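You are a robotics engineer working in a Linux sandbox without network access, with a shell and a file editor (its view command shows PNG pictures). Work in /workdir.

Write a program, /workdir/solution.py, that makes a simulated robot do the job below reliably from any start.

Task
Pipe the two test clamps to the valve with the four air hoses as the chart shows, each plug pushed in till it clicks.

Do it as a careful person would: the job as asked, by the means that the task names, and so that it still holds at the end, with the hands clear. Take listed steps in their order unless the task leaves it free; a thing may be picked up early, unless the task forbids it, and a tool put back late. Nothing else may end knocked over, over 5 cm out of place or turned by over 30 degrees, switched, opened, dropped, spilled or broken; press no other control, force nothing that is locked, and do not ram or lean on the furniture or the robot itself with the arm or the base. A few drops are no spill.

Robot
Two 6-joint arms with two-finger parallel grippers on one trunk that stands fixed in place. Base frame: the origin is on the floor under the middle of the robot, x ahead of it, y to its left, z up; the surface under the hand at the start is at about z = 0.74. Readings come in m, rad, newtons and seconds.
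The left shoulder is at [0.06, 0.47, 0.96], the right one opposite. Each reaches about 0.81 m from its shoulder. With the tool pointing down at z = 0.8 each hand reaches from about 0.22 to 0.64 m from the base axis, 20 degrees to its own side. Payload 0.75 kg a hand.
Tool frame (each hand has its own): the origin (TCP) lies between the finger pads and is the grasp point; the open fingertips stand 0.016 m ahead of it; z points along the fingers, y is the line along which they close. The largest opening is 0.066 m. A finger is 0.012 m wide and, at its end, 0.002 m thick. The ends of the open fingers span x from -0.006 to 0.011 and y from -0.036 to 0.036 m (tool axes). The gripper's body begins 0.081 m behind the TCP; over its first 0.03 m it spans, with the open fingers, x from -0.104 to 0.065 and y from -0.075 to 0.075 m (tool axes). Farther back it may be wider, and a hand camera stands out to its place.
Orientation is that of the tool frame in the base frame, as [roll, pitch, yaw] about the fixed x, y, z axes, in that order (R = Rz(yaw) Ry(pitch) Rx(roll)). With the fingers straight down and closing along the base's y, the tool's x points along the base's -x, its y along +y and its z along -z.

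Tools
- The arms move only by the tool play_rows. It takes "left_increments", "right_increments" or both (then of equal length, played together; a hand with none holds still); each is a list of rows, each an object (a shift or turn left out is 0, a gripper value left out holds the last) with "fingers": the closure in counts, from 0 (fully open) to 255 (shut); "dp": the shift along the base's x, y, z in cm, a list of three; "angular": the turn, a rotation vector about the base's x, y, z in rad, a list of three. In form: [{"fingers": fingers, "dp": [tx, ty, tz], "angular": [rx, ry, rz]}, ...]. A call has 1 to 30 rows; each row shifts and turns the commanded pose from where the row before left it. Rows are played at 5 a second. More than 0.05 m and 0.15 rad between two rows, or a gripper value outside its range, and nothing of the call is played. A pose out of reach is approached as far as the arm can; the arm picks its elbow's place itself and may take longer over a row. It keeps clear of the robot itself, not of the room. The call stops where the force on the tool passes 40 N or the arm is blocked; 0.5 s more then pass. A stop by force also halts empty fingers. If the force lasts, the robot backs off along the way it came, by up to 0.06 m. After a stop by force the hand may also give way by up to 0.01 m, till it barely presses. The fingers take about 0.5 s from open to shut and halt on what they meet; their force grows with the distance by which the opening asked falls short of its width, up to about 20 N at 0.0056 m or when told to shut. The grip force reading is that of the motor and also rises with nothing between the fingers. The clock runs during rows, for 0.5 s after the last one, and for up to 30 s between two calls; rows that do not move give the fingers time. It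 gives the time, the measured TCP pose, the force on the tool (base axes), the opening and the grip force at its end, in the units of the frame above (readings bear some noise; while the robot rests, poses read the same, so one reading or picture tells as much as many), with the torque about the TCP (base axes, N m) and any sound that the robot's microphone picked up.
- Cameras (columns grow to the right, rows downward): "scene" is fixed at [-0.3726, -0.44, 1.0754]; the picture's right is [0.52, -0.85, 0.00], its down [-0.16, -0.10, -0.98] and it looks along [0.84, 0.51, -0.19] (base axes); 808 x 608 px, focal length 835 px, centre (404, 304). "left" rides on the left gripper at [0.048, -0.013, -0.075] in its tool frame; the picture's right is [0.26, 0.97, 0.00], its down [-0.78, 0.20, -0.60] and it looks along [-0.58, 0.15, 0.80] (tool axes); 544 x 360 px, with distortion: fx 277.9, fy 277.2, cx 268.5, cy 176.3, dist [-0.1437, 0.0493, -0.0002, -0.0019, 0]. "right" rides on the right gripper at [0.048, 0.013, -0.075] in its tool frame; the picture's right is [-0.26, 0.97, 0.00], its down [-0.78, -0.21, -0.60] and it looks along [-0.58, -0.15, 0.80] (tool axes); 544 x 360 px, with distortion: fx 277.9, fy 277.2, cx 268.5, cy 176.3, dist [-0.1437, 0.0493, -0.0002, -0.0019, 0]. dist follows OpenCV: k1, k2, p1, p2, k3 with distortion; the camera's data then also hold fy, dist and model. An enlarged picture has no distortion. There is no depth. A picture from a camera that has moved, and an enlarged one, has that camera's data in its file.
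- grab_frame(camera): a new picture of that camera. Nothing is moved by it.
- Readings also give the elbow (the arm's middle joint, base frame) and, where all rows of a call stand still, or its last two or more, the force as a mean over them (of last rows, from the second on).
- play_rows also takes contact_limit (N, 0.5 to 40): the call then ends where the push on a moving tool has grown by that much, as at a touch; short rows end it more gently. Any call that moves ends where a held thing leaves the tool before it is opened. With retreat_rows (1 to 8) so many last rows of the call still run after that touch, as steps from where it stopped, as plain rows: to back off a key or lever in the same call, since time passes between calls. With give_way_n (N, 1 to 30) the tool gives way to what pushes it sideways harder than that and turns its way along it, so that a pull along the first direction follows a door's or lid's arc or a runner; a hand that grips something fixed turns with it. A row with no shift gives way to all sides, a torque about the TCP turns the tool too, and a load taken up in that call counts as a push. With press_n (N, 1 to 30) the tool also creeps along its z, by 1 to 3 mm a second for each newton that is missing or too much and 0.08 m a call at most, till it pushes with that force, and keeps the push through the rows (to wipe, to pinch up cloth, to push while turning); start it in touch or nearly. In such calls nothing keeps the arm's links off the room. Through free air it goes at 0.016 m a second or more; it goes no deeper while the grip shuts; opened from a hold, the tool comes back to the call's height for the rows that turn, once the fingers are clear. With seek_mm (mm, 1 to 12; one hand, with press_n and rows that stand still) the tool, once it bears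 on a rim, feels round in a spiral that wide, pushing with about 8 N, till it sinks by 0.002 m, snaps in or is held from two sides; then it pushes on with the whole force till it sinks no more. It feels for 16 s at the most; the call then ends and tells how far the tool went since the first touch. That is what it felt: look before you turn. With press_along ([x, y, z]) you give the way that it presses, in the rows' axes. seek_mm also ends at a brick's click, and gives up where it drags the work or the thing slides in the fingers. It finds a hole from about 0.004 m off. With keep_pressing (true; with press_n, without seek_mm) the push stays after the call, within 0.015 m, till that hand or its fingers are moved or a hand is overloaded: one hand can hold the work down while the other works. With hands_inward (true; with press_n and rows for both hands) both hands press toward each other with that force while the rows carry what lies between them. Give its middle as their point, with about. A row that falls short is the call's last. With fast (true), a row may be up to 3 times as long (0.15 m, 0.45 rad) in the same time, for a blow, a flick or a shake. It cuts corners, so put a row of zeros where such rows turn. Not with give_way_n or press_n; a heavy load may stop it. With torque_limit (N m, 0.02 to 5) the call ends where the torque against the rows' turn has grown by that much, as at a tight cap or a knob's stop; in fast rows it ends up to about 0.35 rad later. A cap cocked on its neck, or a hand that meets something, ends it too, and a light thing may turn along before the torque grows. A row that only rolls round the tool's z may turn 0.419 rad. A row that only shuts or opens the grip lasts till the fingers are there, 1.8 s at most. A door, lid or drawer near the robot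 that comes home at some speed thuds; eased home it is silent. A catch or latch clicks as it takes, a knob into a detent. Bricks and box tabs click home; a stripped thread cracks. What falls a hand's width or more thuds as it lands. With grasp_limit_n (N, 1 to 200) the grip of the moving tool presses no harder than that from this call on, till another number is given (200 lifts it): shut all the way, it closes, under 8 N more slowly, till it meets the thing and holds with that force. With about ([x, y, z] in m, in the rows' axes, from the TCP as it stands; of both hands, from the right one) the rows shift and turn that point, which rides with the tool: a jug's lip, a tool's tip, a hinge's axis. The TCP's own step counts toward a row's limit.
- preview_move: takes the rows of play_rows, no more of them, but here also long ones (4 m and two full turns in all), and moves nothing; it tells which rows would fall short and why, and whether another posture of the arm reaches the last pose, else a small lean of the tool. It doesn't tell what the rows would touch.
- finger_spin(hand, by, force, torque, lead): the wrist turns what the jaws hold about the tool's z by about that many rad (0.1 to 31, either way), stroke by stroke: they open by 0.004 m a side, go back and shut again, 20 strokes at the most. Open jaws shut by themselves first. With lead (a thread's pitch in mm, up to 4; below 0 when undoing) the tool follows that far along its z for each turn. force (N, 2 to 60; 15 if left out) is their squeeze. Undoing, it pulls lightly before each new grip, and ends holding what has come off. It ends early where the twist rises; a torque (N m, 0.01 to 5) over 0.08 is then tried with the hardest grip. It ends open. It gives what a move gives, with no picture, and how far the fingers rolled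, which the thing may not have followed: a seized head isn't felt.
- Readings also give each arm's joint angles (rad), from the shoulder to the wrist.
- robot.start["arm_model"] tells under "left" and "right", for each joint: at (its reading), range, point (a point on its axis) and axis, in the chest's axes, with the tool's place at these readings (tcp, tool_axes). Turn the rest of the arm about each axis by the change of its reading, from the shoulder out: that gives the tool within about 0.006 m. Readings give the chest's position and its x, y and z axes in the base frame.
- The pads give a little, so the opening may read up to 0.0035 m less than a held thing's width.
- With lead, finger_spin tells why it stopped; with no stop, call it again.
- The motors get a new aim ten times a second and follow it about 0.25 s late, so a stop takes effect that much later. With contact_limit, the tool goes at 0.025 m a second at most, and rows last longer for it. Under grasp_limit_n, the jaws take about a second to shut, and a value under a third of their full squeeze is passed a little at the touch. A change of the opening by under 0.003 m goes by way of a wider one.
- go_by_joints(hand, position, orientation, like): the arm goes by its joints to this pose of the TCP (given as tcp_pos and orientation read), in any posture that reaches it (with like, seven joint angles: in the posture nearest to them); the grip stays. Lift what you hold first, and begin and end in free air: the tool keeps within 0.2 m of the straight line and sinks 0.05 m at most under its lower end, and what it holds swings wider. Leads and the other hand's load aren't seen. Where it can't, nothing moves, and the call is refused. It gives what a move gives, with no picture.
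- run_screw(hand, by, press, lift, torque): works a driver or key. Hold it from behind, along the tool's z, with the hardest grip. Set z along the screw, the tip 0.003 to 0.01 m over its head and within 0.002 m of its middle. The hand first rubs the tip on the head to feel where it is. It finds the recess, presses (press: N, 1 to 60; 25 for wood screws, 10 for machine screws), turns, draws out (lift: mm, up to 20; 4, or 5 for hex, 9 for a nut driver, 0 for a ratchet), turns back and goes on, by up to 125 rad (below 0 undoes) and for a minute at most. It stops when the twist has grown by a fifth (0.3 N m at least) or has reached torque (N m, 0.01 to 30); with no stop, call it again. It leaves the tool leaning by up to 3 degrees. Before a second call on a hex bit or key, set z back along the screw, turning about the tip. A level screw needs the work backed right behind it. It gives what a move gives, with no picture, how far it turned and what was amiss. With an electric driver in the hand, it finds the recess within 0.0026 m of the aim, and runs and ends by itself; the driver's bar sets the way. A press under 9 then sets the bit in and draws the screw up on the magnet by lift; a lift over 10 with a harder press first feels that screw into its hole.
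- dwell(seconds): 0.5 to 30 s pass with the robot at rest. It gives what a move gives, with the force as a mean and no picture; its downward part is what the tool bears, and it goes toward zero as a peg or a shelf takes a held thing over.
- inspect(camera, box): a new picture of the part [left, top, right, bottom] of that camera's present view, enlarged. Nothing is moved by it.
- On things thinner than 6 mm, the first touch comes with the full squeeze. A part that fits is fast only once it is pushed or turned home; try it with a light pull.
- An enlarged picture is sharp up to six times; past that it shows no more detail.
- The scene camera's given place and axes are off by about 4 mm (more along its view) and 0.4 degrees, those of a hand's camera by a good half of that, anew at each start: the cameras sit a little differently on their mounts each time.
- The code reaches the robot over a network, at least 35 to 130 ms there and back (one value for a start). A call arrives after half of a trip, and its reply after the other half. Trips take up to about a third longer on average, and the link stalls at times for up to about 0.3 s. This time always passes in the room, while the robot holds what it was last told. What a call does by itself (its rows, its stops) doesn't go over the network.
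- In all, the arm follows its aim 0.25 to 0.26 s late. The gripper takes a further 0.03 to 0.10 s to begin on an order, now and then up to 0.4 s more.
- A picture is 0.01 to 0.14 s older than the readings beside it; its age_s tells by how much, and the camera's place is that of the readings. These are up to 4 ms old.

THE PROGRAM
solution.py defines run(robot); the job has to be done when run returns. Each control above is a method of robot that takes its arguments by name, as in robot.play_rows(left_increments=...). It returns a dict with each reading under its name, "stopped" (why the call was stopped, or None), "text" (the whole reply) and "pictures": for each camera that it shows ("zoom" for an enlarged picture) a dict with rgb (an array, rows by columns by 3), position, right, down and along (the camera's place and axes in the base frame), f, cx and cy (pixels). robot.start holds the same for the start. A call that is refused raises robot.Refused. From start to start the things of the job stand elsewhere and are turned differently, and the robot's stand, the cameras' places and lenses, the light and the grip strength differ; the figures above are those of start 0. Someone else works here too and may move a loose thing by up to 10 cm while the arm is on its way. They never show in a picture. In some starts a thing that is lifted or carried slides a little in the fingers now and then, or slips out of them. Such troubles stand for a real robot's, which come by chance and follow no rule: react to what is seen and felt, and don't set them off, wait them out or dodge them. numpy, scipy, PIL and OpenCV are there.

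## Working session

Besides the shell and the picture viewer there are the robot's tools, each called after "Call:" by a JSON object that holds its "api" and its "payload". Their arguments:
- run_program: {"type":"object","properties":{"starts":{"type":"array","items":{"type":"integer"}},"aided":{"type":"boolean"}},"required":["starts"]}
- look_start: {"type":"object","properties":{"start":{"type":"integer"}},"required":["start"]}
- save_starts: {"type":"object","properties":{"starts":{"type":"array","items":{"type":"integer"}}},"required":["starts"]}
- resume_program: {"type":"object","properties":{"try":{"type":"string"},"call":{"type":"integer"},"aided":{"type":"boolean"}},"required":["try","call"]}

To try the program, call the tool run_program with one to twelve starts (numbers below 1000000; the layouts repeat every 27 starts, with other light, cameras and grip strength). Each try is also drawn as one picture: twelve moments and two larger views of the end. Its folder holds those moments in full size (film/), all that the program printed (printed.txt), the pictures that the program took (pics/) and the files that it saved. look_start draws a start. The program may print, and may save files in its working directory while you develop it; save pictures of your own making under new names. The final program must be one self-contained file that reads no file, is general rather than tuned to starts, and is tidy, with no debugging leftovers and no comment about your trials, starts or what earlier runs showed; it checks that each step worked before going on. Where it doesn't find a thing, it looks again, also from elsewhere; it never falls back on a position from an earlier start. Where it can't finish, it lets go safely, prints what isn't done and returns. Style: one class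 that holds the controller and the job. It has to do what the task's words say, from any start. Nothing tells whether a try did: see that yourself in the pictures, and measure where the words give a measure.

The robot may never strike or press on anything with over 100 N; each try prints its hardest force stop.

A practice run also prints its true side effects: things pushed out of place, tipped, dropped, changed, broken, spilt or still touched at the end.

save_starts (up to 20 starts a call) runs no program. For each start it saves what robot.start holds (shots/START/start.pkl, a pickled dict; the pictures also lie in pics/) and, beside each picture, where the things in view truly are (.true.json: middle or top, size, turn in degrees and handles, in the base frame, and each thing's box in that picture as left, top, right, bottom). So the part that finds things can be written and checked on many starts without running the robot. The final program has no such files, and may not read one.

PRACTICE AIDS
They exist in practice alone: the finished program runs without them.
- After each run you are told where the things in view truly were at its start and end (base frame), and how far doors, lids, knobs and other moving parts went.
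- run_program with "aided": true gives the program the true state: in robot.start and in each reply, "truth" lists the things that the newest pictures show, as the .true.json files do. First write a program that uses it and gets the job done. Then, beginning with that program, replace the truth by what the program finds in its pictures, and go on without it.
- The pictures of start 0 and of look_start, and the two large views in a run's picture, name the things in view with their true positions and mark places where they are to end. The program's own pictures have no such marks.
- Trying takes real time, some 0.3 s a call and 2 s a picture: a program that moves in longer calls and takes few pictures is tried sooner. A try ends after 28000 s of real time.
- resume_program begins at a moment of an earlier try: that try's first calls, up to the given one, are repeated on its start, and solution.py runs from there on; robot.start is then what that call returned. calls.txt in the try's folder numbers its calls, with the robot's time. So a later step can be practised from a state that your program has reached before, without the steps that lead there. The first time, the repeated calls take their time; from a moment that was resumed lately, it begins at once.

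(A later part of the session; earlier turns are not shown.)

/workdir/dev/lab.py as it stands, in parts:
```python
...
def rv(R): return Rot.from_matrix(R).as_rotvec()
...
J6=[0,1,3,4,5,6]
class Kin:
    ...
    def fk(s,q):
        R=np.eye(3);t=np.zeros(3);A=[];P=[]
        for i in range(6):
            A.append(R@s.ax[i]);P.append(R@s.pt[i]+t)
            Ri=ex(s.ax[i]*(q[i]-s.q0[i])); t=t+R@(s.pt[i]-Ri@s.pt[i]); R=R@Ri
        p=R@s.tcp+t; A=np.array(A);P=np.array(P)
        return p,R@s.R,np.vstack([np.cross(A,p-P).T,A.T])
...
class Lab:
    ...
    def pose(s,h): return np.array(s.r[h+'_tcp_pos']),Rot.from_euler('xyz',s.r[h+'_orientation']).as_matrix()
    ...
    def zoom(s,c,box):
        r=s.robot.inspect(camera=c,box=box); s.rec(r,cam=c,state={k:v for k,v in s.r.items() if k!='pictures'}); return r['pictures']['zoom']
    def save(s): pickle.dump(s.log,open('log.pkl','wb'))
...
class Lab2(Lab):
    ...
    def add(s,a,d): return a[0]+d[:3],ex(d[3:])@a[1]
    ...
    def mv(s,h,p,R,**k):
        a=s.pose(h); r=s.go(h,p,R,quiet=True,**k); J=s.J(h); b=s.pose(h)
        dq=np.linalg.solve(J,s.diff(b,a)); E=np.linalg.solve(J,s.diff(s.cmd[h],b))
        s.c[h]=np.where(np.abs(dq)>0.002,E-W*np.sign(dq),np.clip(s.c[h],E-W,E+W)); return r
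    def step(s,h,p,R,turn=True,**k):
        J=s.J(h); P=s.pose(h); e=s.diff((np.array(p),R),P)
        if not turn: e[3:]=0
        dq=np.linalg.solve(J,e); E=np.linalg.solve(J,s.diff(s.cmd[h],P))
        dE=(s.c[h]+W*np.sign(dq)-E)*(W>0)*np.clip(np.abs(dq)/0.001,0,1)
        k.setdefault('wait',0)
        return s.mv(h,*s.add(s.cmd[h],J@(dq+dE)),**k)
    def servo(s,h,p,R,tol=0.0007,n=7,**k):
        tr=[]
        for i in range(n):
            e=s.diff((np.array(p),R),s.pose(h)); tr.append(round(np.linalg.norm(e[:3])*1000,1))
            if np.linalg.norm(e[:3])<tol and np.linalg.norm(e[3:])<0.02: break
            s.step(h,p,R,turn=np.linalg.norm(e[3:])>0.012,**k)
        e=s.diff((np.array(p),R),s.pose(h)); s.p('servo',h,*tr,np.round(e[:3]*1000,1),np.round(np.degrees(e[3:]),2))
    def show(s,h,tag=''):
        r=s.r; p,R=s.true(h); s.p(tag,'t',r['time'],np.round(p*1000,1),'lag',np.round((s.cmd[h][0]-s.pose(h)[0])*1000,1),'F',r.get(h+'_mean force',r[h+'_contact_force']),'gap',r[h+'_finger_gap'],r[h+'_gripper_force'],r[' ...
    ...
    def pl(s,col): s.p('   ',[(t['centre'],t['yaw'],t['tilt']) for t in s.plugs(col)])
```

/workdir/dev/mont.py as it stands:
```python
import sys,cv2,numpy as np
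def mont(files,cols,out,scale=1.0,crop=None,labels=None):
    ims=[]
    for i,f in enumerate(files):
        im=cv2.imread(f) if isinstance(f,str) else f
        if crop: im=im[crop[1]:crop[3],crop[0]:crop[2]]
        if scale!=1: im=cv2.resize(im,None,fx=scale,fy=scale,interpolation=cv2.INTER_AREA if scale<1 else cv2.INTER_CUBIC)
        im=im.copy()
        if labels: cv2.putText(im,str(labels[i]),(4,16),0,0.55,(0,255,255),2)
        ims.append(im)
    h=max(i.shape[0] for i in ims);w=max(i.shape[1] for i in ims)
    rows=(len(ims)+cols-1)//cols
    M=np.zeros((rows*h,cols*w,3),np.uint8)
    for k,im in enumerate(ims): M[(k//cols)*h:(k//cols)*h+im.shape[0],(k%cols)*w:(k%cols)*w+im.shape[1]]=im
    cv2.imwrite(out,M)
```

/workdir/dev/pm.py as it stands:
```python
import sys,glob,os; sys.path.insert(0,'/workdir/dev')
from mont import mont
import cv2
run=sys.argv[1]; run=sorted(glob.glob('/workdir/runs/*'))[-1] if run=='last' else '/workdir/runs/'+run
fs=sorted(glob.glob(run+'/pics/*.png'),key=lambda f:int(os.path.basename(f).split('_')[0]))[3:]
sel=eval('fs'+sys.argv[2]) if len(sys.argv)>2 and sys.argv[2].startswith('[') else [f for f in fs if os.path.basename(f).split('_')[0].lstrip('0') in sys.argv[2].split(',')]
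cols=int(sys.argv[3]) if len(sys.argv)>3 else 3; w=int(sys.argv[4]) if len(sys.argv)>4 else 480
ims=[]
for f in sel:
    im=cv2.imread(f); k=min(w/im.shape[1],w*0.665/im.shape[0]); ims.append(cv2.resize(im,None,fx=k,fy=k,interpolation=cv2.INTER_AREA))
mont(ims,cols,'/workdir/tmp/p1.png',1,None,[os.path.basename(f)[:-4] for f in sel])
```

Call:
{"api": "run_program", "payload": {"starts": [0], "aided": true}}

```text
start 0: the program ran to its end; ended at 73 s after 84 calls; force stops 0; side effects: rig black a is still touched; picture: runs/008_start0/film.png
truly, at the start (base frame, m): blue air hose middle [0.446, 0.097, 0.746]; blue hose plug middle [0.424, 0.334, 0.747], turned 7.0 degrees; blue hose plug middle [0.475, -0.14, 0.747], turned -176.0 degrees; black air hose middle [0.389, -0.012, 0.743]; black hose plug middle [0.372, 0.224, 0.747], turned -2.0 degrees; black hose plug middle [0.449, -0.241, 0.747], turned -166.0 degrees; green air hose middle [0.428, 0.107, 0.745]; green hose plug middle [0.441, 0.345, 0.747], turned 5.0 degrees; green hose plug middle [0.393, -0.129, 0.748], turned 166.0 degrees; red air hose middle [0.3, -0.13, 0.743]; red hose plug middle [0.329, -0.366, 0.747], turned -174.0 degrees
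truly, at the end (base frame, m): blue air hose middle [0.445, 0.097, 0.746]; blue hose plug middle [0.424, 0.334, 0.748], turned 7.0 degrees; blue hose plug middle [0.475, -0.14, 0.748], turned -176.0 degrees; black air hose middle [0.359, 0.039, 0.753]; black hose plug middle [0.445, 0.204, 0.782], turned -89.0 degrees; black hose plug middle [0.411, -0.183, 0.748], turned -160.0 degrees; green air hose middle [0.422, 0.111, 0.744]; green hose plug middle [0.442, 0.347, 0.748], turned 4.0 degrees; green hose plug middle [0.368, -0.121, 0.748], turned 160.0 degrees; red air hose middle [0.3, -0.13, 0.743]; red hose plug middle [0.329, -0.366, 0.747], turned -174.0 degrees; hose chart middle [0.785, 0.005, 0.873], turned -104.0 degrees
```

```bash
cd /workdir; cat $(ls -d runs/* | tail -1)/out.txt; python3 dev/pm.py last '[9:]' 3 544
```

```text
servo left 4.8 1.9 0.7 [-0.   0.6 -0.3] [ 0.09 -0.12 -0.17]
servo left 1.3 1.8 6.0 1.0 2.2 1.4 2.0 [-1.7  0.7 -1.3] [ 0.19 -0.18  0.16]
servo left 7.1 2.6 2.2 0.6 [ 0.1 -0.1 -0.6] [ 0.09 -0.23  0.12]
servo left 9.1 3.7 1.9 0.6 [0.5 0.2 0.2] [ 0.19 -0.12  0.04]
servo left 4.7 0.8 1.4 1.2 1.9 1.2 2.4 [ 5.9 -5.1  3.8] [-0.3  -0.8   0.27]
servo left 13.9 1.5 0.4 [ 0.  -0.2  0.4] [-0.19  0.11 -0.16]
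servo left 5.8 1.7 1.8 1.6 2.4 1.6 0.5 [-0.2  0.1 -0.5] [-0.19 -0.    0.02]
servo left 5.8 3.3 1.5 2.6 2.0 1.7 0.9 [ 0.6 -0.4 -0.1] [ 0.19 -0.12 -0.31]
servo left 4.0 2.9 1.8 0.7 0.9 2.0 2.0 [ 0.  -1.   0.4] [-0.09 -0.12 -0.35]
servo left 6.9 2.9 0.7 [ 0.1 -0.2 -0.6] [-0.19 -0.4  -0.05]
 t 52.0 [371.3 220.1 783.2] lag [-0.5 -0.7 -5.6] F [1.2, -0.7, 1.5] gap 0.0271 0.0 None []
14 t 53.2 [369.6 220.5 771.4] lag [ 1.  -4.6 -4.2] F [-0.62, 1.26, 2.19] gap 0.0271 0.1 None []
8 t 54.4 [370.7 217.3 766.4] lag [ 2.3 -4.2 -3.9] F [-4.22, 4.77, 1.57] gap 0.0271 0.0 None []
4 t 55.6 [371.2 217.8 763.8] lag [ 4.2 -3.  -5. ] F [-2.89, 2.21, 2.25] gap 0.0271 0.0 None []
2 t 56.9 [370.5 218.4 759.5] lag [ 5.8 -3.5 -3.8] F [-3.92, 3.44, 2.6] gap 0.0271 0.0 None []
0 t 58.1 [372.  217.3 759.4] lag [ 6.  -3.1 -4.5] F [-4.34, 3.67, 1.84] gap 0.0271 0.1 None []
-2 t 59.4 [372.9 217.6 756.3] lag [ 1.9  0.4 -5.9] F [0.99, -1.18, 1.8] gap 0.0271 0.0 None []
-4 t 60.6 [371.7 218.3 754.7] lag [ 0.1 -0.2 -6.6] F [1.73, -1.59, 3.6] gap 0.0271 0.8 None []
shut t 62.8 [371.7 218.5 754.7] lag [ 0.1 -0.4 -6.6] F [1.53, -0.7, 5.64] gap 0.0137 19.8 None []
    [([0.37, 0.224, 0.747], -1.0, 90), ([0.449, -0.241, 0.747], -166.0, 90)]
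lift t 63.9 [372.7 216.4 794.2] lag [ 4.2 -4.  12.2] F [3.8, -3.3, -3.5] gap 0.0137 20.2 None []
    [([0.37, 0.222, 0.787], -1.0, 89), ([0.449, -0.241, 0.748], -166.0, 90)]
turned t 67.7 [407.  208.5 788.4] lag [ 5.7 -3.9  9.8] F [4.14, -4.59, -3.27] gap 0.0139 20.0 None []
    [([0.41, 0.208, 0.781], -89.0, 89), ([0.418, -0.185, 0.748], -157.0, 90)]
servo left 33.8 2.3 0.9 1.4 2.1 0.4 [-0.   0.4 -0.1] [ 0.38 -0.05 -0.01]
pre t 72.5 [440.8 204.3 788.5] lag [ 8.1 -8.2  7.6] F [-3.2, 2.5, -2.6] gap 0.0139 20.0 None []
    [([0.445, 0.204, 0.782], -89.0, 90), ([0.411, -0.183, 0.748], -159.0, 90)]
```

View /workdir/tmp/p1.png

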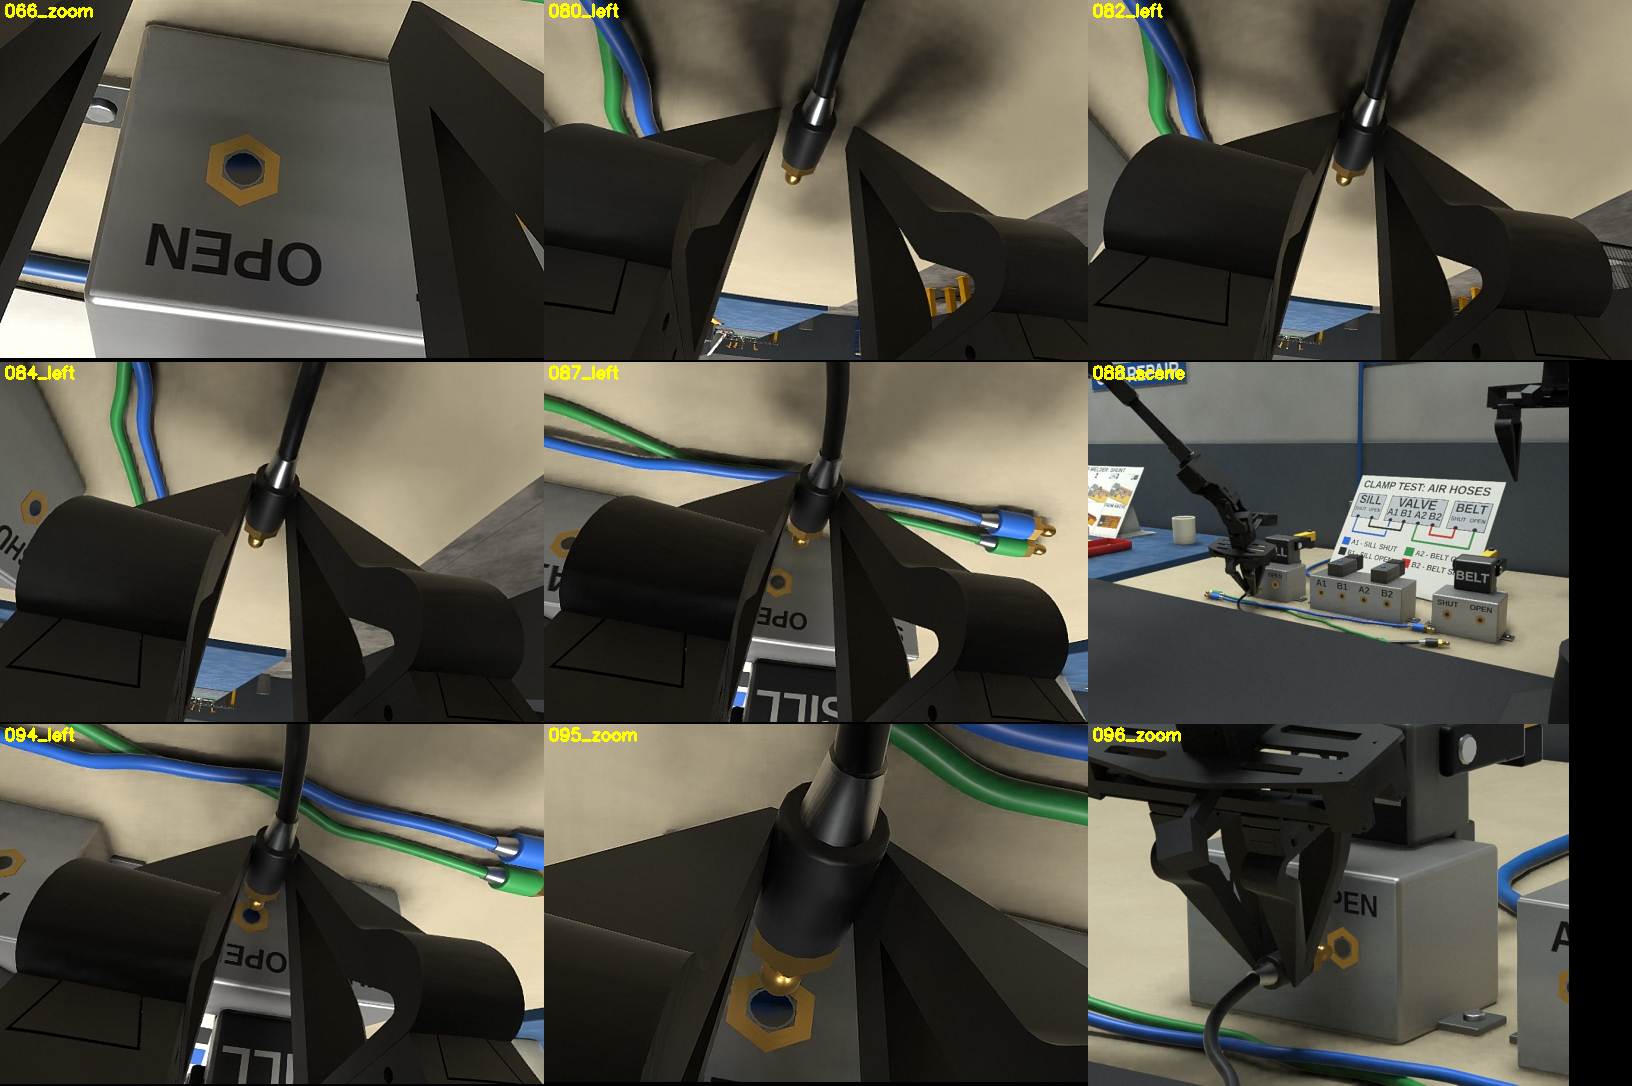

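```bash
cd /workdir; tail -4 runs/008_start0/calls.txt; cat >> dev/lab.py <<'E'
def resumed(robot,run,delta):
    log=pickle.load(open(f'/workdir/runs/{run}/log.pkl','rb')); st=dict(robot.start)
    last=[d for d in log if 'left_tcp_pos' in d][-1]
    class Rb:
        def __getattr__(s,k): return getattr(robot,k)
    rb=Rb(); rb.start=dict(last); rb.start['arm_model']=log[0]['arm_model']
    L=Lab2(rb,delta); L.cmd=dict(last['cmd']); L.c=last.get('c',{h:np.array([0,5,-14,0,0,0])/1000 for h in L.cmd}); return L
E
cat > solution.py <<'E'
import sys; sys.path.insert(0,'/workdir/dev')
from lab import *
def run(robot):
    L=resumed(robot,'008_start0',{'left':np.radians([0.8,0.5,0,-1.5,-1.4,-2.2]),'right':np.radians([0.1,0.3,0.1,0.7,-0.8,2.9])}); h='left'
    p,R=L.pose(h); p=p+[0,0,-0.002]
    L.servo(h,p,R)
    for x in (4,7,10):
        L.step(h,p+[x/1000,0,0],R,turn=False,wait=2); L.show(h,x); L.zoom(h,[200,100,340,240]); L.pl('black')
    for k in range(14):
        L.mv(h,L.cmd[h][0]+[0.003,0,0],L.cmd[h][1]); L.show(h,'push'); 
        if k%3==1: L.zoom(h,[200,100,340,240]); L.pl('black')
        if 'click' in L.r['text']: break
    L.zoom(h,[200,100,340,240]); L.pl('black'); L.zoom('scene',[240,300,380,420])
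    L.save()
E
```

```text
81 72.5 s play_rows
82 72.7 s grab_frame
83 72.8 s inspect
84 73.0 s inspect
```

Call:
{"api": "resume_program", "payload": {"try": "008_start0", "call": 84, "aided": true}}

```text
start 0: the program ran to its end; ended at 99 s after 31 calls; force stops 0; side effects: rig black a is still touched; picture: runs/009_start0/film.png
truly, at the start (base frame, m): blue air hose middle [0.446, 0.097, 0.746]; blue hose plug middle [0.424, 0.334, 0.747], turned 7.0 degrees; blue hose plug middle [0.475, -0.14, 0.747], turned -176.0 degrees; black air hose middle [0.389, -0.012, 0.743]; black hose plug middle [0.372, 0.224, 0.747], turned -2.0 degrees; black hose plug middle [0.449, -0.241, 0.747], turned -166.0 degrees; green air hose middle [0.428, 0.107, 0.745]; green hose plug middle [0.441, 0.345, 0.747], turned 5.0 degrees; green hose plug middle [0.393, -0.129, 0.748], turned 166.0 degrees; red air hose middle [0.3, -0.13, 0.743]; red hose plug middle [0.329, -0.366, 0.747], turned -174.0 degrees
truly, at the end (base frame, m): blue air hose middle [0.444, 0.096, 0.746]; blue hose plug middle [0.423, 0.334, 0.748], turned 6.0 degrees; blue hose plug middle [0.475, -0.14, 0.748], turned -176.0 degrees; black air hose middle [0.365, 0.047, 0.747]; black hose plug middle [0.464, 0.205, 0.776], turned -91.0 degrees; black hose plug middle [0.407, -0.174, 0.748], turned -163.0 degrees; green air hose middle [0.423, 0.109, 0.744]; green hose plug middle [0.444, 0.346, 0.748], turned 3.0 degrees; green hose plug middle [0.375, -0.124, 0.748], turned 162.0 degrees; red air hose middle [0.3, -0.13, 0.743]; red hose plug middle [0.329, -0.366, 0.747], turned -174.0 degrees; hose chart middle [0.785, 0.005, 0.873], turned -104.0 degrees
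```

```bash
cd /workdir; cat $(ls -d runs/* | tail -1)/out.txt; ls $(ls -d runs/* | tail -1)/pics | wc -l; python3 dev/pm.py last '[-8:]' 4 400
```

```text
servo left 2.0 1.2 1.5 1.1 0.6 [ 0.4 -0.4  0.2] [-0.19 -0.36  0.16]
4 t 77.7 [443.2 205.6 787.5] lag [ 4.9 -2.7 -2.7] F [-4.81, 3.41, 0.8] gap 0.0137 20.3 None []
    [([0.447, 0.205, 0.78], -90.0, 90), ([0.41, -0.182, 0.748], -160.0, 90)]
7 t 79.1 [447.3 204.5 786.5] lag [ 5.4 -2.9 -2.8] F [-4.99, 3.73, 1.23] gap 0.0137 20.1 None []
    [([0.451, 0.204, 0.78], -90.0, 90), ([0.41, -0.182, 0.748], -160.0, 90)]
10 t 80.4 [450.7 204.  786.1] lag [ 5.6 -2.6 -2.5] F [-4.9, 3.23, 1.19] gap 0.0137 19.9 None []
    [([0.454, 0.204, 0.779], -90.0, 90), ([0.41, -0.182, 0.748], -161.0, 90)]
push t 81.8 [453.6 203.8 785.8] lag [ 5.7 -2.4 -2.2] F [-5.24, 3.93, 1.05] gap 0.0137 20.1 None []
push t 83.0 [455.4 203.4 785.5] lag [ 6.9 -1.9 -1.9] F [-9.6, 4.98, 3.46] gap 0.0137 20.5 None []
    [([0.459, 0.203, 0.779], -89.0, 90), ([0.409, -0.181, 0.748], -161.0, 90)]
push t 84.4 [455.4 203.4 784.8] lag [10.  -1.9 -1.2] F [-13.22, 5.95, 4.33] gap 0.0137 19.5 None []
push t 85.6 [458.5 204.2 783.2] lag [ 9.9 -2.7  0.4] F [-12.41, 5.79, 2.44] gap 0.0139 19.7 None []
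push t 86.8 [459.4 204.4 782.1] lag [12.1 -2.8  1.4] F [-15.53, 7.23, 3.7] gap 0.0139 19.3 None []
    [([0.462, 0.205, 0.776], -90.0, 99), ([0.407, -0.178, 0.748], -162.0, 90)]
push t 88.2 [460.  204.2 781.3] lag [14.5 -2.6  2.2] F [-17.35, 7.38, 3.85] gap 0.0139 20.2 None []
push t 89.4 [461.2 204.4 779.6] lag [16.3 -2.7  3.9] F [-19.79, 7.95, 4.09] gap 0.0139 20.0 None []
push t 90.7 [462.1 204.2 778.6] lag [18.4 -2.5  4.9] F [-21.51, 8.87, 4.07] gap 0.0139 19.9 None []
    [([0.464, 0.205, 0.774], -92.0, 106), ([0.407, -0.176, 0.748], -163.0, 90)]
push t 92.0 [463.5 204.1 776.8] lag [20.  -2.4  6.6] F [-22.89, 9.19, 4.29] gap 0.0139 19.9 None []
push t 93.3 [465.8 204.2 776.1] lag [20.8 -2.4  7.3] F [-23.78, 9.38, 3.87] gap 0.0139 19.9 None []
push t 94.5 [469.  204.2 775.6] lag [20.6 -2.4  7.8] F [-23.37, 9.11, 3.73] gap 0.0139 19.8 None []
    [([0.465, 0.205, 0.772], -93.0, 111), ([0.407, -0.174, 0.748], -163.0, 90)]
push t 96.0 [473.4 204.1 775. ] lag [19.2 -2.3  8.4] F [-22.17, 8.62, 2.78] gap 0.0139 20.2 None []
push t 97.2 [476.8 204.2 775.4] lag [18.8 -2.4  8. ] F [-22.07, 8.93, 1.04] gap 0.0118 19.7 None []
push t 98.5 [476.8 204.2 775.3] lag [21.9 -2.3  8. ] F [-32.62, 15.33, 5.68] gap 0.0115 20.3 None []
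    [([0.464, 0.205, 0.776], -91.0, 102), ([0.406, -0.174, 0.748], -163.0, 90)]
    [([0.464, 0.205, 0.776], -91.0, 102), ([0.407, -0.174, 0.748], -163.0, 90)]
22
```

View /workdir/tmp/p1.png

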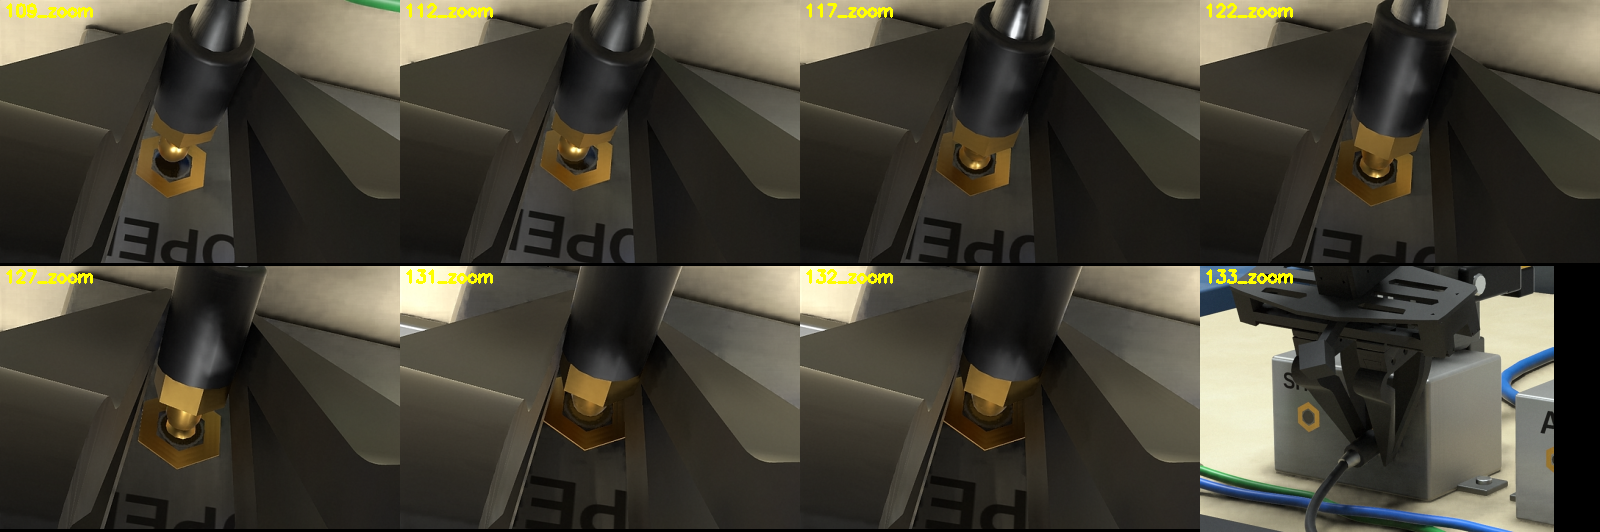

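```bash
cd /workdir; cat > dev/an7.py <<'E'
import sys; sys.path.insert(0,'/workdir/dev')
from lab import *
np.set_printoptions(suppress=True,linewidth=200,formatter={'float':lambda x:'%6.2f'%x})
h='left'; D=[]
for run in ('008_start0','009_start0'):
    log=pickle.load(open(f'runs/{run}/log.pkl','rb')); K=Kin(log[0]['arm_model'][h]); D+=[d for d in log[1:] if d.get('hand')==h and d['left_tcp_pos'][0]>0.41]
E=[];Js=[];FM=[]
for d in D:
    J=K.fk(np.array(d[h+'_joint angles'])[J6])[2]; P=(np.array(d[h+'_tcp_pos']),Rot.from_euler('xyz',d[h+'_orientation']).as_matrix()); a=d['cmd'][h]
    E.append(np.linalg.solve(J,np.r_[a[0]-P[0],rv(a[1]@P[1].T)])*1000); Js.append(J); FM.append(np.r_[d.get(h+'_mean force',d[h+'_contact_force']),d[h+'_moment']])
E,FM=np.array(E),np.array(FM)
print(Js[-5])
for e,J,f in list(zip(E,Js,FM))[-19:]: print('E',e,'T6',J.T@f,'M',f[3:])
for name,T in (('6d',np.array([J.T@f for J,f in zip(Js,FM)])),('3d',np.array([J[:3].T@f[:3] for J,f in zip(Js,FM)]))):
    print(name)
    for j in range(6):
        A=np.c_[E/1000,np.ones(len(E))]; x=np.linalg.lstsq(A,-T[:,j],rcond=None)[0]; x1=np.polyfit(E[:,j]/1000,-T[:,j],1)
        print(j,x,'rms %.3f'%np.std(A@x+T[:,j]),'| single',x1,'rms %.3f'%np.std(np.polyval(x1,E[:,j]/1000)+T[:,j]))
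E
python3 dev/an7.py
```

```text
[[ -0.26  -0.14  -0.31  -0.09  -0.12   0.00]
 [ -0.40   0.11   0.24  -0.07   0.16   0.00]
 [ -0.00  -0.48  -0.26  -0.03  -0.03   0.00]
 [  0.00   0.61   0.61  -0.58   0.75  -0.28]
 [  0.00   0.80   0.80   0.44   0.62  -0.03]
 [ -1.00   0.00  -0.00   0.68   0.24   0.96]]
E [  3.37 -20.94 -21.81   3.48  17.33  -4.30] T6 [ -0.20   0.71  -0.67  -0.07  -0.50   0.04] M [  0.01  -0.03   0.05]
E [  3.72 -19.83 -24.86   3.99  19.75  -2.90] T6 [ -0.25   1.46   0.15  -0.02  -0.35   0.01] M [ -0.14  -0.12  -0.04]
E [ -1.90  22.75 -33.43  11.23  19.46 -11.01] T6 [ -0.03   0.47   1.99   0.17   0.88  -0.00] M [ -0.11  -0.12  -0.04]
E [ -1.93  24.44 -36.44  11.11  21.25  -9.32] T6 [ -0.14   0.32   2.00   0.16   0.94   0.02] M [ -0.11  -0.13  -0.02]
E [ -3.63  22.92 -35.01  13.72  18.62 -14.97] T6 [ -0.02   0.32   1.90   0.23   0.90   0.06] M [ -0.10  -0.08   0.03]
E [ -3.07  22.65 -35.65  10.41  20.92 -11.83] T6 [ -0.15   0.46   2.16   0.13   1.02  -0.01] M [ -0.08  -0.15  -0.04]
E [ -5.68  22.17 -35.24   8.57  16.56 -14.66] T6 [  0.56  -0.02   3.09   0.37   1.55  -0.00] M [ -0.11  -0.18  -0.04]
E [ -9.27  24.87 -42.34   5.55  15.68 -12.67] T6 [  1.09   0.20   4.26   0.63   2.11   0.03] M [ -0.11  -0.15  -0.01]
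E [ -7.50  20.91 -41.29   4.27  15.09 -12.42] T6 [  0.96   1.02   4.50   0.63   2.08  -0.01] M [ -0.13  -0.09  -0.05]
E [-10.47  20.56 -43.85   3.08  10.53 -16.76] T6 [  1.08   1.02   5.50   0.81   2.69   0.08] M [ -0.09  -0.11   0.05]
E [-13.76  21.44 -48.34   1.73   9.17 -19.51] T6 [  1.50   1.28   6.11   0.97   2.94   0.07] M [ -0.10  -0.07   0.04]
E [-14.97  20.26 -52.88  -0.73  11.76 -17.84] T6 [  1.89   1.59   6.96   1.12   3.33   0.07] M [ -0.08  -0.08   0.05]
E [-18.16  19.89 -55.71  -1.05   8.97 -19.33] T6 [  1.95   1.99   7.75   1.24   3.73   0.08] M [ -0.08  -0.03   0.06]
E [-19.79  17.60 -58.16  -2.88   9.56 -22.20] T6 [  2.17   2.13   8.18   1.33   3.92   0.09] M [ -0.11  -0.06   0.06]
E [-20.05  16.37 -57.97  -6.57   7.07 -17.69] T6 [  2.35   2.50   8.62   1.40   4.08   0.06] M [ -0.13  -0.04   0.02]
E [-19.80  14.47 -56.09  -6.14   5.09 -16.84] T6 [  2.31   2.49   8.44   1.34   4.03   0.05] M [ -0.09  -0.06   0.02]
E [-17.54  11.95 -54.11  -5.79   9.30 -13.10] T6 [  2.19   2.76   8.20   1.30   3.88   0.04] M [ -0.10  -0.01   0.01]
E [-15.89  12.75 -53.42  -9.08   8.54 -11.43] T6 [  2.09   2.91   7.97   1.07   3.33   0.03] M [ -0.35  -0.71  -0.09]
E [-20.29  15.65 -57.78 -10.20   0.99 -13.13] T6 [  2.37   2.01  10.66   1.39   4.61   0.04] M [ -1.00  -1.29  -0.29]
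6d
0 [ 61.20   2.64  -0.89  52.90   7.88  21.20  -0.50] rms 0.251 | single [ 93.45  -0.15] rms 0.367
1 [  4.66  42.41  69.82  14.34   9.02 -12.34   0.85] rms 0.328 | single [ 17.29  -0.73] rms 0.925
2 [ 82.12  -4.61 160.73  89.54  33.43   9.69   2.58] rms 0.593 | single [200.14   4.41] rms 1.112
3 [ 20.01   0.37  16.21  17.86   7.06   6.25   0.15] rms 0.079 | single [ 33.30  -0.40] rms 0.374
4 [ 37.93 -13.89  69.16  40.05  23.56  11.00   1.13] rms 0.236 | single [  5.10  -0.62] rms 1.477
5 [  0.34  -0.34   0.04   0.62   1.73   1.92  -0.02] rms 0.025 | single [  1.98   0.00] rms 0.029
3d
0 [ 61.64   1.95  -2.06  49.96  11.65  22.16  -0.55] rms 0.260 | single [ 92.72  -0.16] rms 0.368
1 [  5.99  43.50  74.37  29.96   2.49  -8.65   0.93] rms 0.401 | single [ 16.20  -0.79] rms 1.062
2 [ 83.44  -3.52 165.28 105.16  26.90  13.38   2.66] rms 0.719 | single [207.31   4.56] rms 1.238
3 [ 20.25   0.68  16.27  19.52   4.57   4.95   0.16] rms 0.076 | single [ 34.43  -0.41] rms 0.368
4 [ 38.79 -12.62  74.07  55.66  16.51  14.46   1.23] rms 0.353 | single [  5.22  -0.68] rms 1.609
5 [ -0.00  -0.00   0.01  -0.00  -0.00  -0.00   0.00] rms 0.000 | single [  0.01   0.00] rms 0.000
```

```bash
cd /workdir; cat > solution.py <<'E'
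import sys; sys.path.insert(0,'/workdir/dev')
from lab import *
KJ=np.array([141,320,290,76,220,200.])
def run(robot):
    L=resumed(robot,'008_start0',{'left':np.radians([0.8,0.5,0,-1.5,-1.4,-2.2]),'right':np.radians([0.1,0.3,0.1,0.7,-0.8,2.9])}); h='left'
    p,R=L.pose(h); p=p+[0,0.001,-0.0015]
    for x in (4,7,10):
        L.step(h,p+[x/1000,0,0],R,turn=False,wait=2); L.show(h,x); L.pl('black')
    L.zoom(h,[200,100,340,240])
    short=0
    for k in range(22):
        J=L.J(h); C=J@(J[0]/KJ); C/=C[0]
        a=L.pose(h)[0]; e=p-a; e[0]=0.002
        d=np.r_[e,0,0,0]; d[1:]+=C[1:]*short
        L.mv(h,*L.add(L.cmd[h],d)); L.show(h,'push')
        short=np.clip(0.002-(L.pose(h)[0]-a)[0],0,0.002)
        if k%2==1: L.zoom(h,[200,100,340,240]); L.pl('black')
        if 'click' in L.r['text'] or L.r['left_contact_force'][0]<-33: break
    L.p(L.r['text'][:300],[k for k in L.r if not k.startswith(('left','right'))])
    L.zoom(h,[200,100,340,240]); L.pl('black'); L.zoom('scene',[240,300,380,420])
    L.save()
E
```

```text
(no output)
```

Call:
{"api": "resume_program", "payload": {"try": "008_start0", "call": 84, "aided": true}}

```text
start 0: the program ran to its end; ended at 106 s after 39 calls; force stops 0; side effects: rig black a is still touched; picture: runs/010_start0/film.png
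truly, at the start (base frame, m): blue air hose middle [0.446, 0.097, 0.746]; blue hose plug middle [0.424, 0.334, 0.747], turned 7.0 degrees; blue hose plug middle [0.475, -0.14, 0.747], turned -176.0 degrees; black air hose middle [0.389, -0.012, 0.743]; black hose plug middle [0.372, 0.224, 0.747], turned -2.0 degrees; black hose plug middle [0.449, -0.241, 0.747], turned -166.0 degrees; green air hose middle [0.428, 0.107, 0.745]; green hose plug middle [0.441, 0.345, 0.747], turned 5.0 degrees; green hose plug middle [0.393, -0.129, 0.748], turned 166.0 degrees; red air hose middle [0.3, -0.13, 0.743]; red hose plug middle [0.329, -0.366, 0.747], turned -174.0 degrees
truly, at the end (base frame, m): blue air hose middle [0.444, 0.096, 0.746]; blue hose plug middle [0.423, 0.333, 0.748], turned 6.0 degrees; blue hose plug middle [0.475, -0.14, 0.748], turned -176.0 degrees; black air hose middle [0.36, 0.056, 0.752]; black hose plug middle [0.471, 0.205, 0.78], turned -91.0 degrees; black hose plug middle [0.391, -0.166, 0.748], turned -165.0 degrees; green air hose middle [0.42, 0.108, 0.744]; green hose plug middle [0.446, 0.344, 0.748], turned 2.0 degrees; green hose plug middle [0.362, -0.122, 0.748], turned 157.0 degrees; red air hose middle [0.3, -0.13, 0.743]; red hose plug middle [0.329, -0.366, 0.747], turned -174.0 degrees; hose chart middle [0.785, 0.005, 0.873], turned -104.0 degrees
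```

```bash
cd /workdir; cat $(ls -d runs/* | tail -1)/out.txt | sed 's/, (\[0.4[01][0-9]*, -0.*//'; python3 dev/pm.py last '[-8:]' 4 400
```

```text
4 t 74.2 [441.8 206.9 784.4] lag [ 4.7 -1.1 -3.2] F [-3.41, 2.15, 1.33] gap 0.0137 20.0 None []
    [([0.445, 0.207, 0.777], -89.0, 89)
7 t 75.4 [446.8 206.2 785.5] lag [ 5.8 -1.9 -1.8] F [-4.92, 3.66, 1.1] gap 0.0137 20.1 None []
    [([0.45, 0.206, 0.778], -89.0, 89)
10 t 76.6 [451.4 205.2 787.8] lag [ 5.3 -1.7 -2.7] F [-5.15, 3.7, 0.78] gap 0.0137 20.4 None []
    [([0.455, 0.205, 0.781], -89.0, 89)
push t 78.0 [453.6 205.9 786.7] lag [ 5.1 -2.2 -2.5] F [-5.22, 3.61, 1.05] gap 0.0137 19.5 None []
push t 79.3 [456.  205.1 786.5] lag [ 4.8 -1.9 -2.1] F [-5.71, 3.91, 1.36] gap 0.0137 19.9 None []
    [([0.459, 0.205, 0.78], -90.0, 91)
push t 80.7 [456.5 204.9 786.6] lag [ 6.3 -1.4 -1.8] F [-6.97, 3.64, 0.94] gap 0.0137 20.1 None []
push t 81.9 [456.8 205.  786.7] lag [ 8.  -0.3 -0.8] F [-7.65, 3.64, 0.4] gap 0.0137 19.7 None []
    [([0.46, 0.205, 0.78], -90.0, 90)
push t 83.2 [457.1 205.  786.6] lag [9.7 0.7 0.4] F [-6.95, 0.35, -1.12] gap 0.0137 19.8 None []
push t 84.5 [457.6 205.1 786.6] lag [11.2  1.7  1.6] F [-9.51, 1.87, -1.23] gap 0.0137 20.3 None []
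    [([0.461, 0.205, 0.78], -90.0, 90)
push t 85.8 [458.5 205.3 786.6] lag [12.3  2.4  2.7] F [-8.65, -0.93, -1.17] gap 0.0137 19.8 None []
push t 87.1 [459.6 205.7 786.9] lag [13.2  2.6  3.3] F [-8.18, -1.04, -1.98] gap 0.0137 19.7 None []
    [([0.463, 0.206, 0.78], -91.0, 90)
push t 88.4 [461.3 205.6 787.1] lag [13.5  2.8  3.5] F [-10.65, 0.31, -2.59] gap 0.0137 20.2 None []
push t 89.7 [462.  205.5 787.2] lag [14.9  2.8  3.4] F [-13.38, 1.73, -0.92] gap 0.0137 19.4 None []
    [([0.465, 0.205, 0.78], -91.0, 89), ([0.4, -0.171, 0.748], -162.0, 90)]
push t 91.0 [462.5 205.3 787.3] lag [16.4  3.5  3.7] F [-13.19, 0.45, -1.2] gap 0.0137 20.1 None []
push t 92.2 [462.7 205.3 787.3] lag [18.2  4.2  4.1] F [-13.44, 0.12, -0.67] gap 0.0137 19.4 None []
    [([0.466, 0.205, 0.78], -91.0, 89), ([0.4, -0.17, 0.748], -162.0, 90)]
push t 93.6 [463.4 205.2 787.2] lag [19.5  5.2  4.8] F [-15.62, 0.17, 0.48] gap 0.0137 20.1 None []
push t 94.8 [464.1 205.2 787.2] lag [20.8  5.9  5.2] F [-18.87, 1.29, 0.52] gap 0.0137 20.1 None []
    [([0.467, 0.205, 0.78], -91.0, 89), ([0.399, -0.168, 0.748], -161.0, 90)]
push t 96.2 [466.9 205.2 787.2] lag [20.   6.6  5.6] F [-16.61, 0.1, -1.31] gap 0.0137 20.0 None ['heard: snap']
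push t 97.4 [467.9 205.1 786.9] lag [21.   6.9  5.6] F [-20.96, 1.25, 1.43] gap 0.0137 20.5 None []
    [([0.471, 0.205, 0.78], -90.0, 90), ([0.395, -0.167, 0.748], -163.0, 90)]
push t 98.8 [468.2 204.9 786.6] lag [22.7  7.9  6.4] F [-22.41, 1.53, 1.86] gap 0.0137 20.5 None []
push t 100.0 [468.9 204.7 786.5] lag [24.   9.3  7.7] F [-23.48, 1.75, 1.01] gap 0.0137 19.7 None []
    [([0.471, 0.205, 0.78], -90.0, 90), ([0.392, -0.168, 0.748], -165.0, 90)]
push t 101.4 [469.3 204.7 786.6] lag [25.6 10.6  8.7] F [-22.93, -0.23, 0.62] gap 0.0137 19.6 None []
push t 102.6 [469.7 204.9 786.8] lag [27.2 11.9  9.6] F [-22.95, -1.73, -0.44] gap 0.0137 20.0 None []
    [([0.471, 0.205, 0.78], -90.0, 90), ([0.391, -0.167, 0.748], -165.0, 90)]
push t 104.0 [470.2 205.  787.1] lag [28.7 13.1 10.1] F [-22.06, -3.08, -1.88] gap 0.0137 20.2 None []
push t 105.3 [472.2 205.3 787.5] lag [28.7 13.9 10.3] F [-23.57, -2.64, -3.04] gap 0.0137 20.5 None []
    [([0.471, 0.205, 0.78], -91.0, 90), ([0.391, -0.166, 0.748], -165.0, 90)]
time: 105.3
left_tcp_pos: [0.4719, 0.2121, 0.79]
left_orientation: [-3.126, 0.321, -3.065]
left_contact_force: [-24.4, -2.2, -2.5]
left_mean force: [-23.57, -2.64, -3.04]
left_moment: [-0.11, 0.15, -0.07]
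left_finger_gap: 0.0137
left_gripper_force: 20.5
left_joint angles: [0.641, 0.571, 0.0, 1.733,  ['stopped', 'text', 'time', 'chest position', 'chest axes', 'truth', 'pictures']
    [([0.471, 0.205, 0.78], -91.0, 90), ([0.391, -0.166, 0.748], -165.0, 90)]
```

```bash
cd /workdir; ls runs dev; python3 dev/pm.py 010_start0 '[-8:]' 4 400
```

```text
dev:
__pycache__
an1.py
an2.py
an3.py
an4.py
an5.py
an6.py
an7.py
lab.py
mont.py
plot.py
pm.py

runs:
002_start1
004_start0
005_start0
005_start2
005_start29
006_start0
007_start0
008_start0
009_start0
010_start0
```

View /workdir/tmp/p1.png

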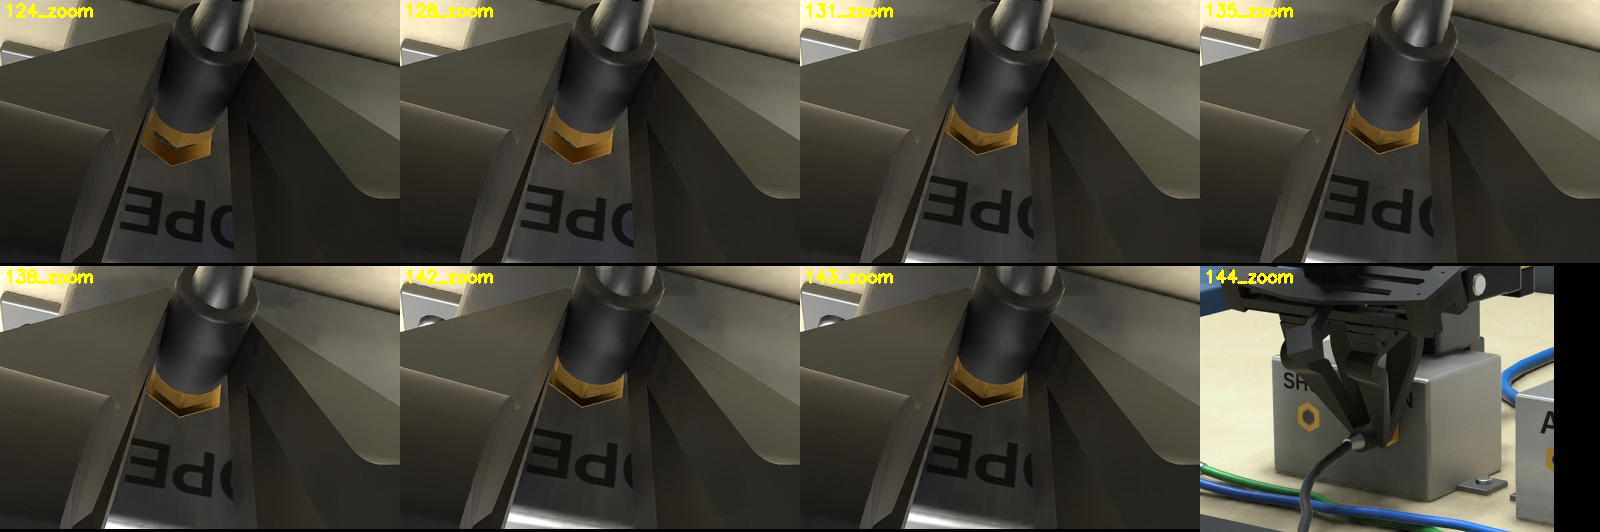

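```bash
cd /workdir; cat > dev/an8.py <<'E'
import sys; sys.path.insert(0,'/workdir/dev')
from lab import *
from mont import mont
import itertools
def proj(p,P):
    q=(np.array(P)-p['position'])@np.c_[p['right'],p['down'],p['along']]; return q[...,:2]/q[...,2:]*p['f']+[p['cx'],p['cy']]
def box(im,p,lo,hi,k,T=None,col=(0,0,255)):
    C=np.array(list(itertools.product(*zip(lo,hi))))
    if T: C=C@T[1].T+T[0]
    U=(proj(p,C)+0.5)*k-0.5
    for i in range(8):
        for b in (1,2,4):
            if not i&b: cv2.line(im,tuple(U[i].astype(int)),tuple(U[i|b].astype(int)),col,1,cv2.LINE_AA)
ims=[]
for s,fx,yc,crop in ((23,0.485,0.01,(150,0,620,520)),(21,0.435,-0.04,(200,60,670,520))):
    d=pickle.load(open(f'shots/{s}/start.pkl','rb')); p=d['pictures']['scene']; k=1.7
    im=cv2.resize((255*(p['rgb'][...,::-1]/255.)**0.6).astype(np.uint8),None,fx=k,fy=k,interpolation=cv2.INTER_CUBIC)
    o=np.array([fx,yc,0])
    box(im,p,o+[0,-.1,.74],o+[.06,.1,.815],k)
    for sg in (1,-1):
        box(im,p,o+[0,sg*.225-.055,.74],o+[.07,sg*.225+.055,.815],k); box(im,p,o+[.01,sg*.225-.03,.815],o+[.06,sg*.225+.03,.875],k); box(im,p,o+[.01,sg*.05-.015,.815],o+[.08,sg*.05+.015,.84],k)
    for h in ('left','right'):
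        T=(np.array(d[h+'_tcp_pos']),Rot.from_euler('xyz',d[h+'_orientation']).as_matrix())
        box(im,p,[-.104,-.075,-.111],[.065,.075,-.081],k,T,(0,255,0))
    ims.append(im[int(crop[1]*k):int(crop[3]*k),int(crop[0]*k):int(crop[2]*k)])
mont(ims,2,'tmp/p1.png')
# table outline from scene pictures
for s in (0,2,3,5,10,11,12,13,21,22,25,26):
    d=pickle.load(open(f'shots/{s}/start.pkl','rb')); p=d['pictures']['scene']
    X,Y=np.meshgrid(np.arange(0,1.2,.005),np.arange(-.9,.9,.005),indexing='ij'); U=proj(p,np.stack([X,Y,X*0+.74],-1)).astype(np.float32)
    t=cv2.remap(p['rgb'],U[...,0],U[...,1],cv2.INTER_LINEAR).astype(float)+5; m=(t[...,0]>110)&(t[...,2]/t[...,0]<.9)&(t[...,2]/t[...,0]>.65)&(t[...,1]/t[...,0]>.8)
    m=cv2.morphologyEx(m.astype(np.uint8),cv2.MORPH_OPEN,np.ones((5,5)))>0
    print(s,'x',X[m].min().round(3),X[m].max().round(3),'y',Y[m].min().round(3),Y[m].max().round(3))
E
python3 dev/an8.py
```

```text
0 x 0.39 1.045 y -0.365 0.675
2 x 0.28 1.195 y -0.635 0.51
3 x 0.275 1.105 y -0.66 0.5
5 x 0.275 1.0 y -0.665 0.295
10 x 0.265 1.09 y -0.4 0.69
11 x 0.275 1.09 y -0.675 0.385
12 x 0.215 0.975 y -0.585 0.465
13 x 0.185 0.815 y -0.695 0.505
21 x 0.135 1.015 y -0.625 0.74
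22 x 0.21 0.985 y -0.58 0.52
25 x 0.245 1.03 y -0.415 0.895
26 x 0.23 1.06 y -0.675 0.46
```

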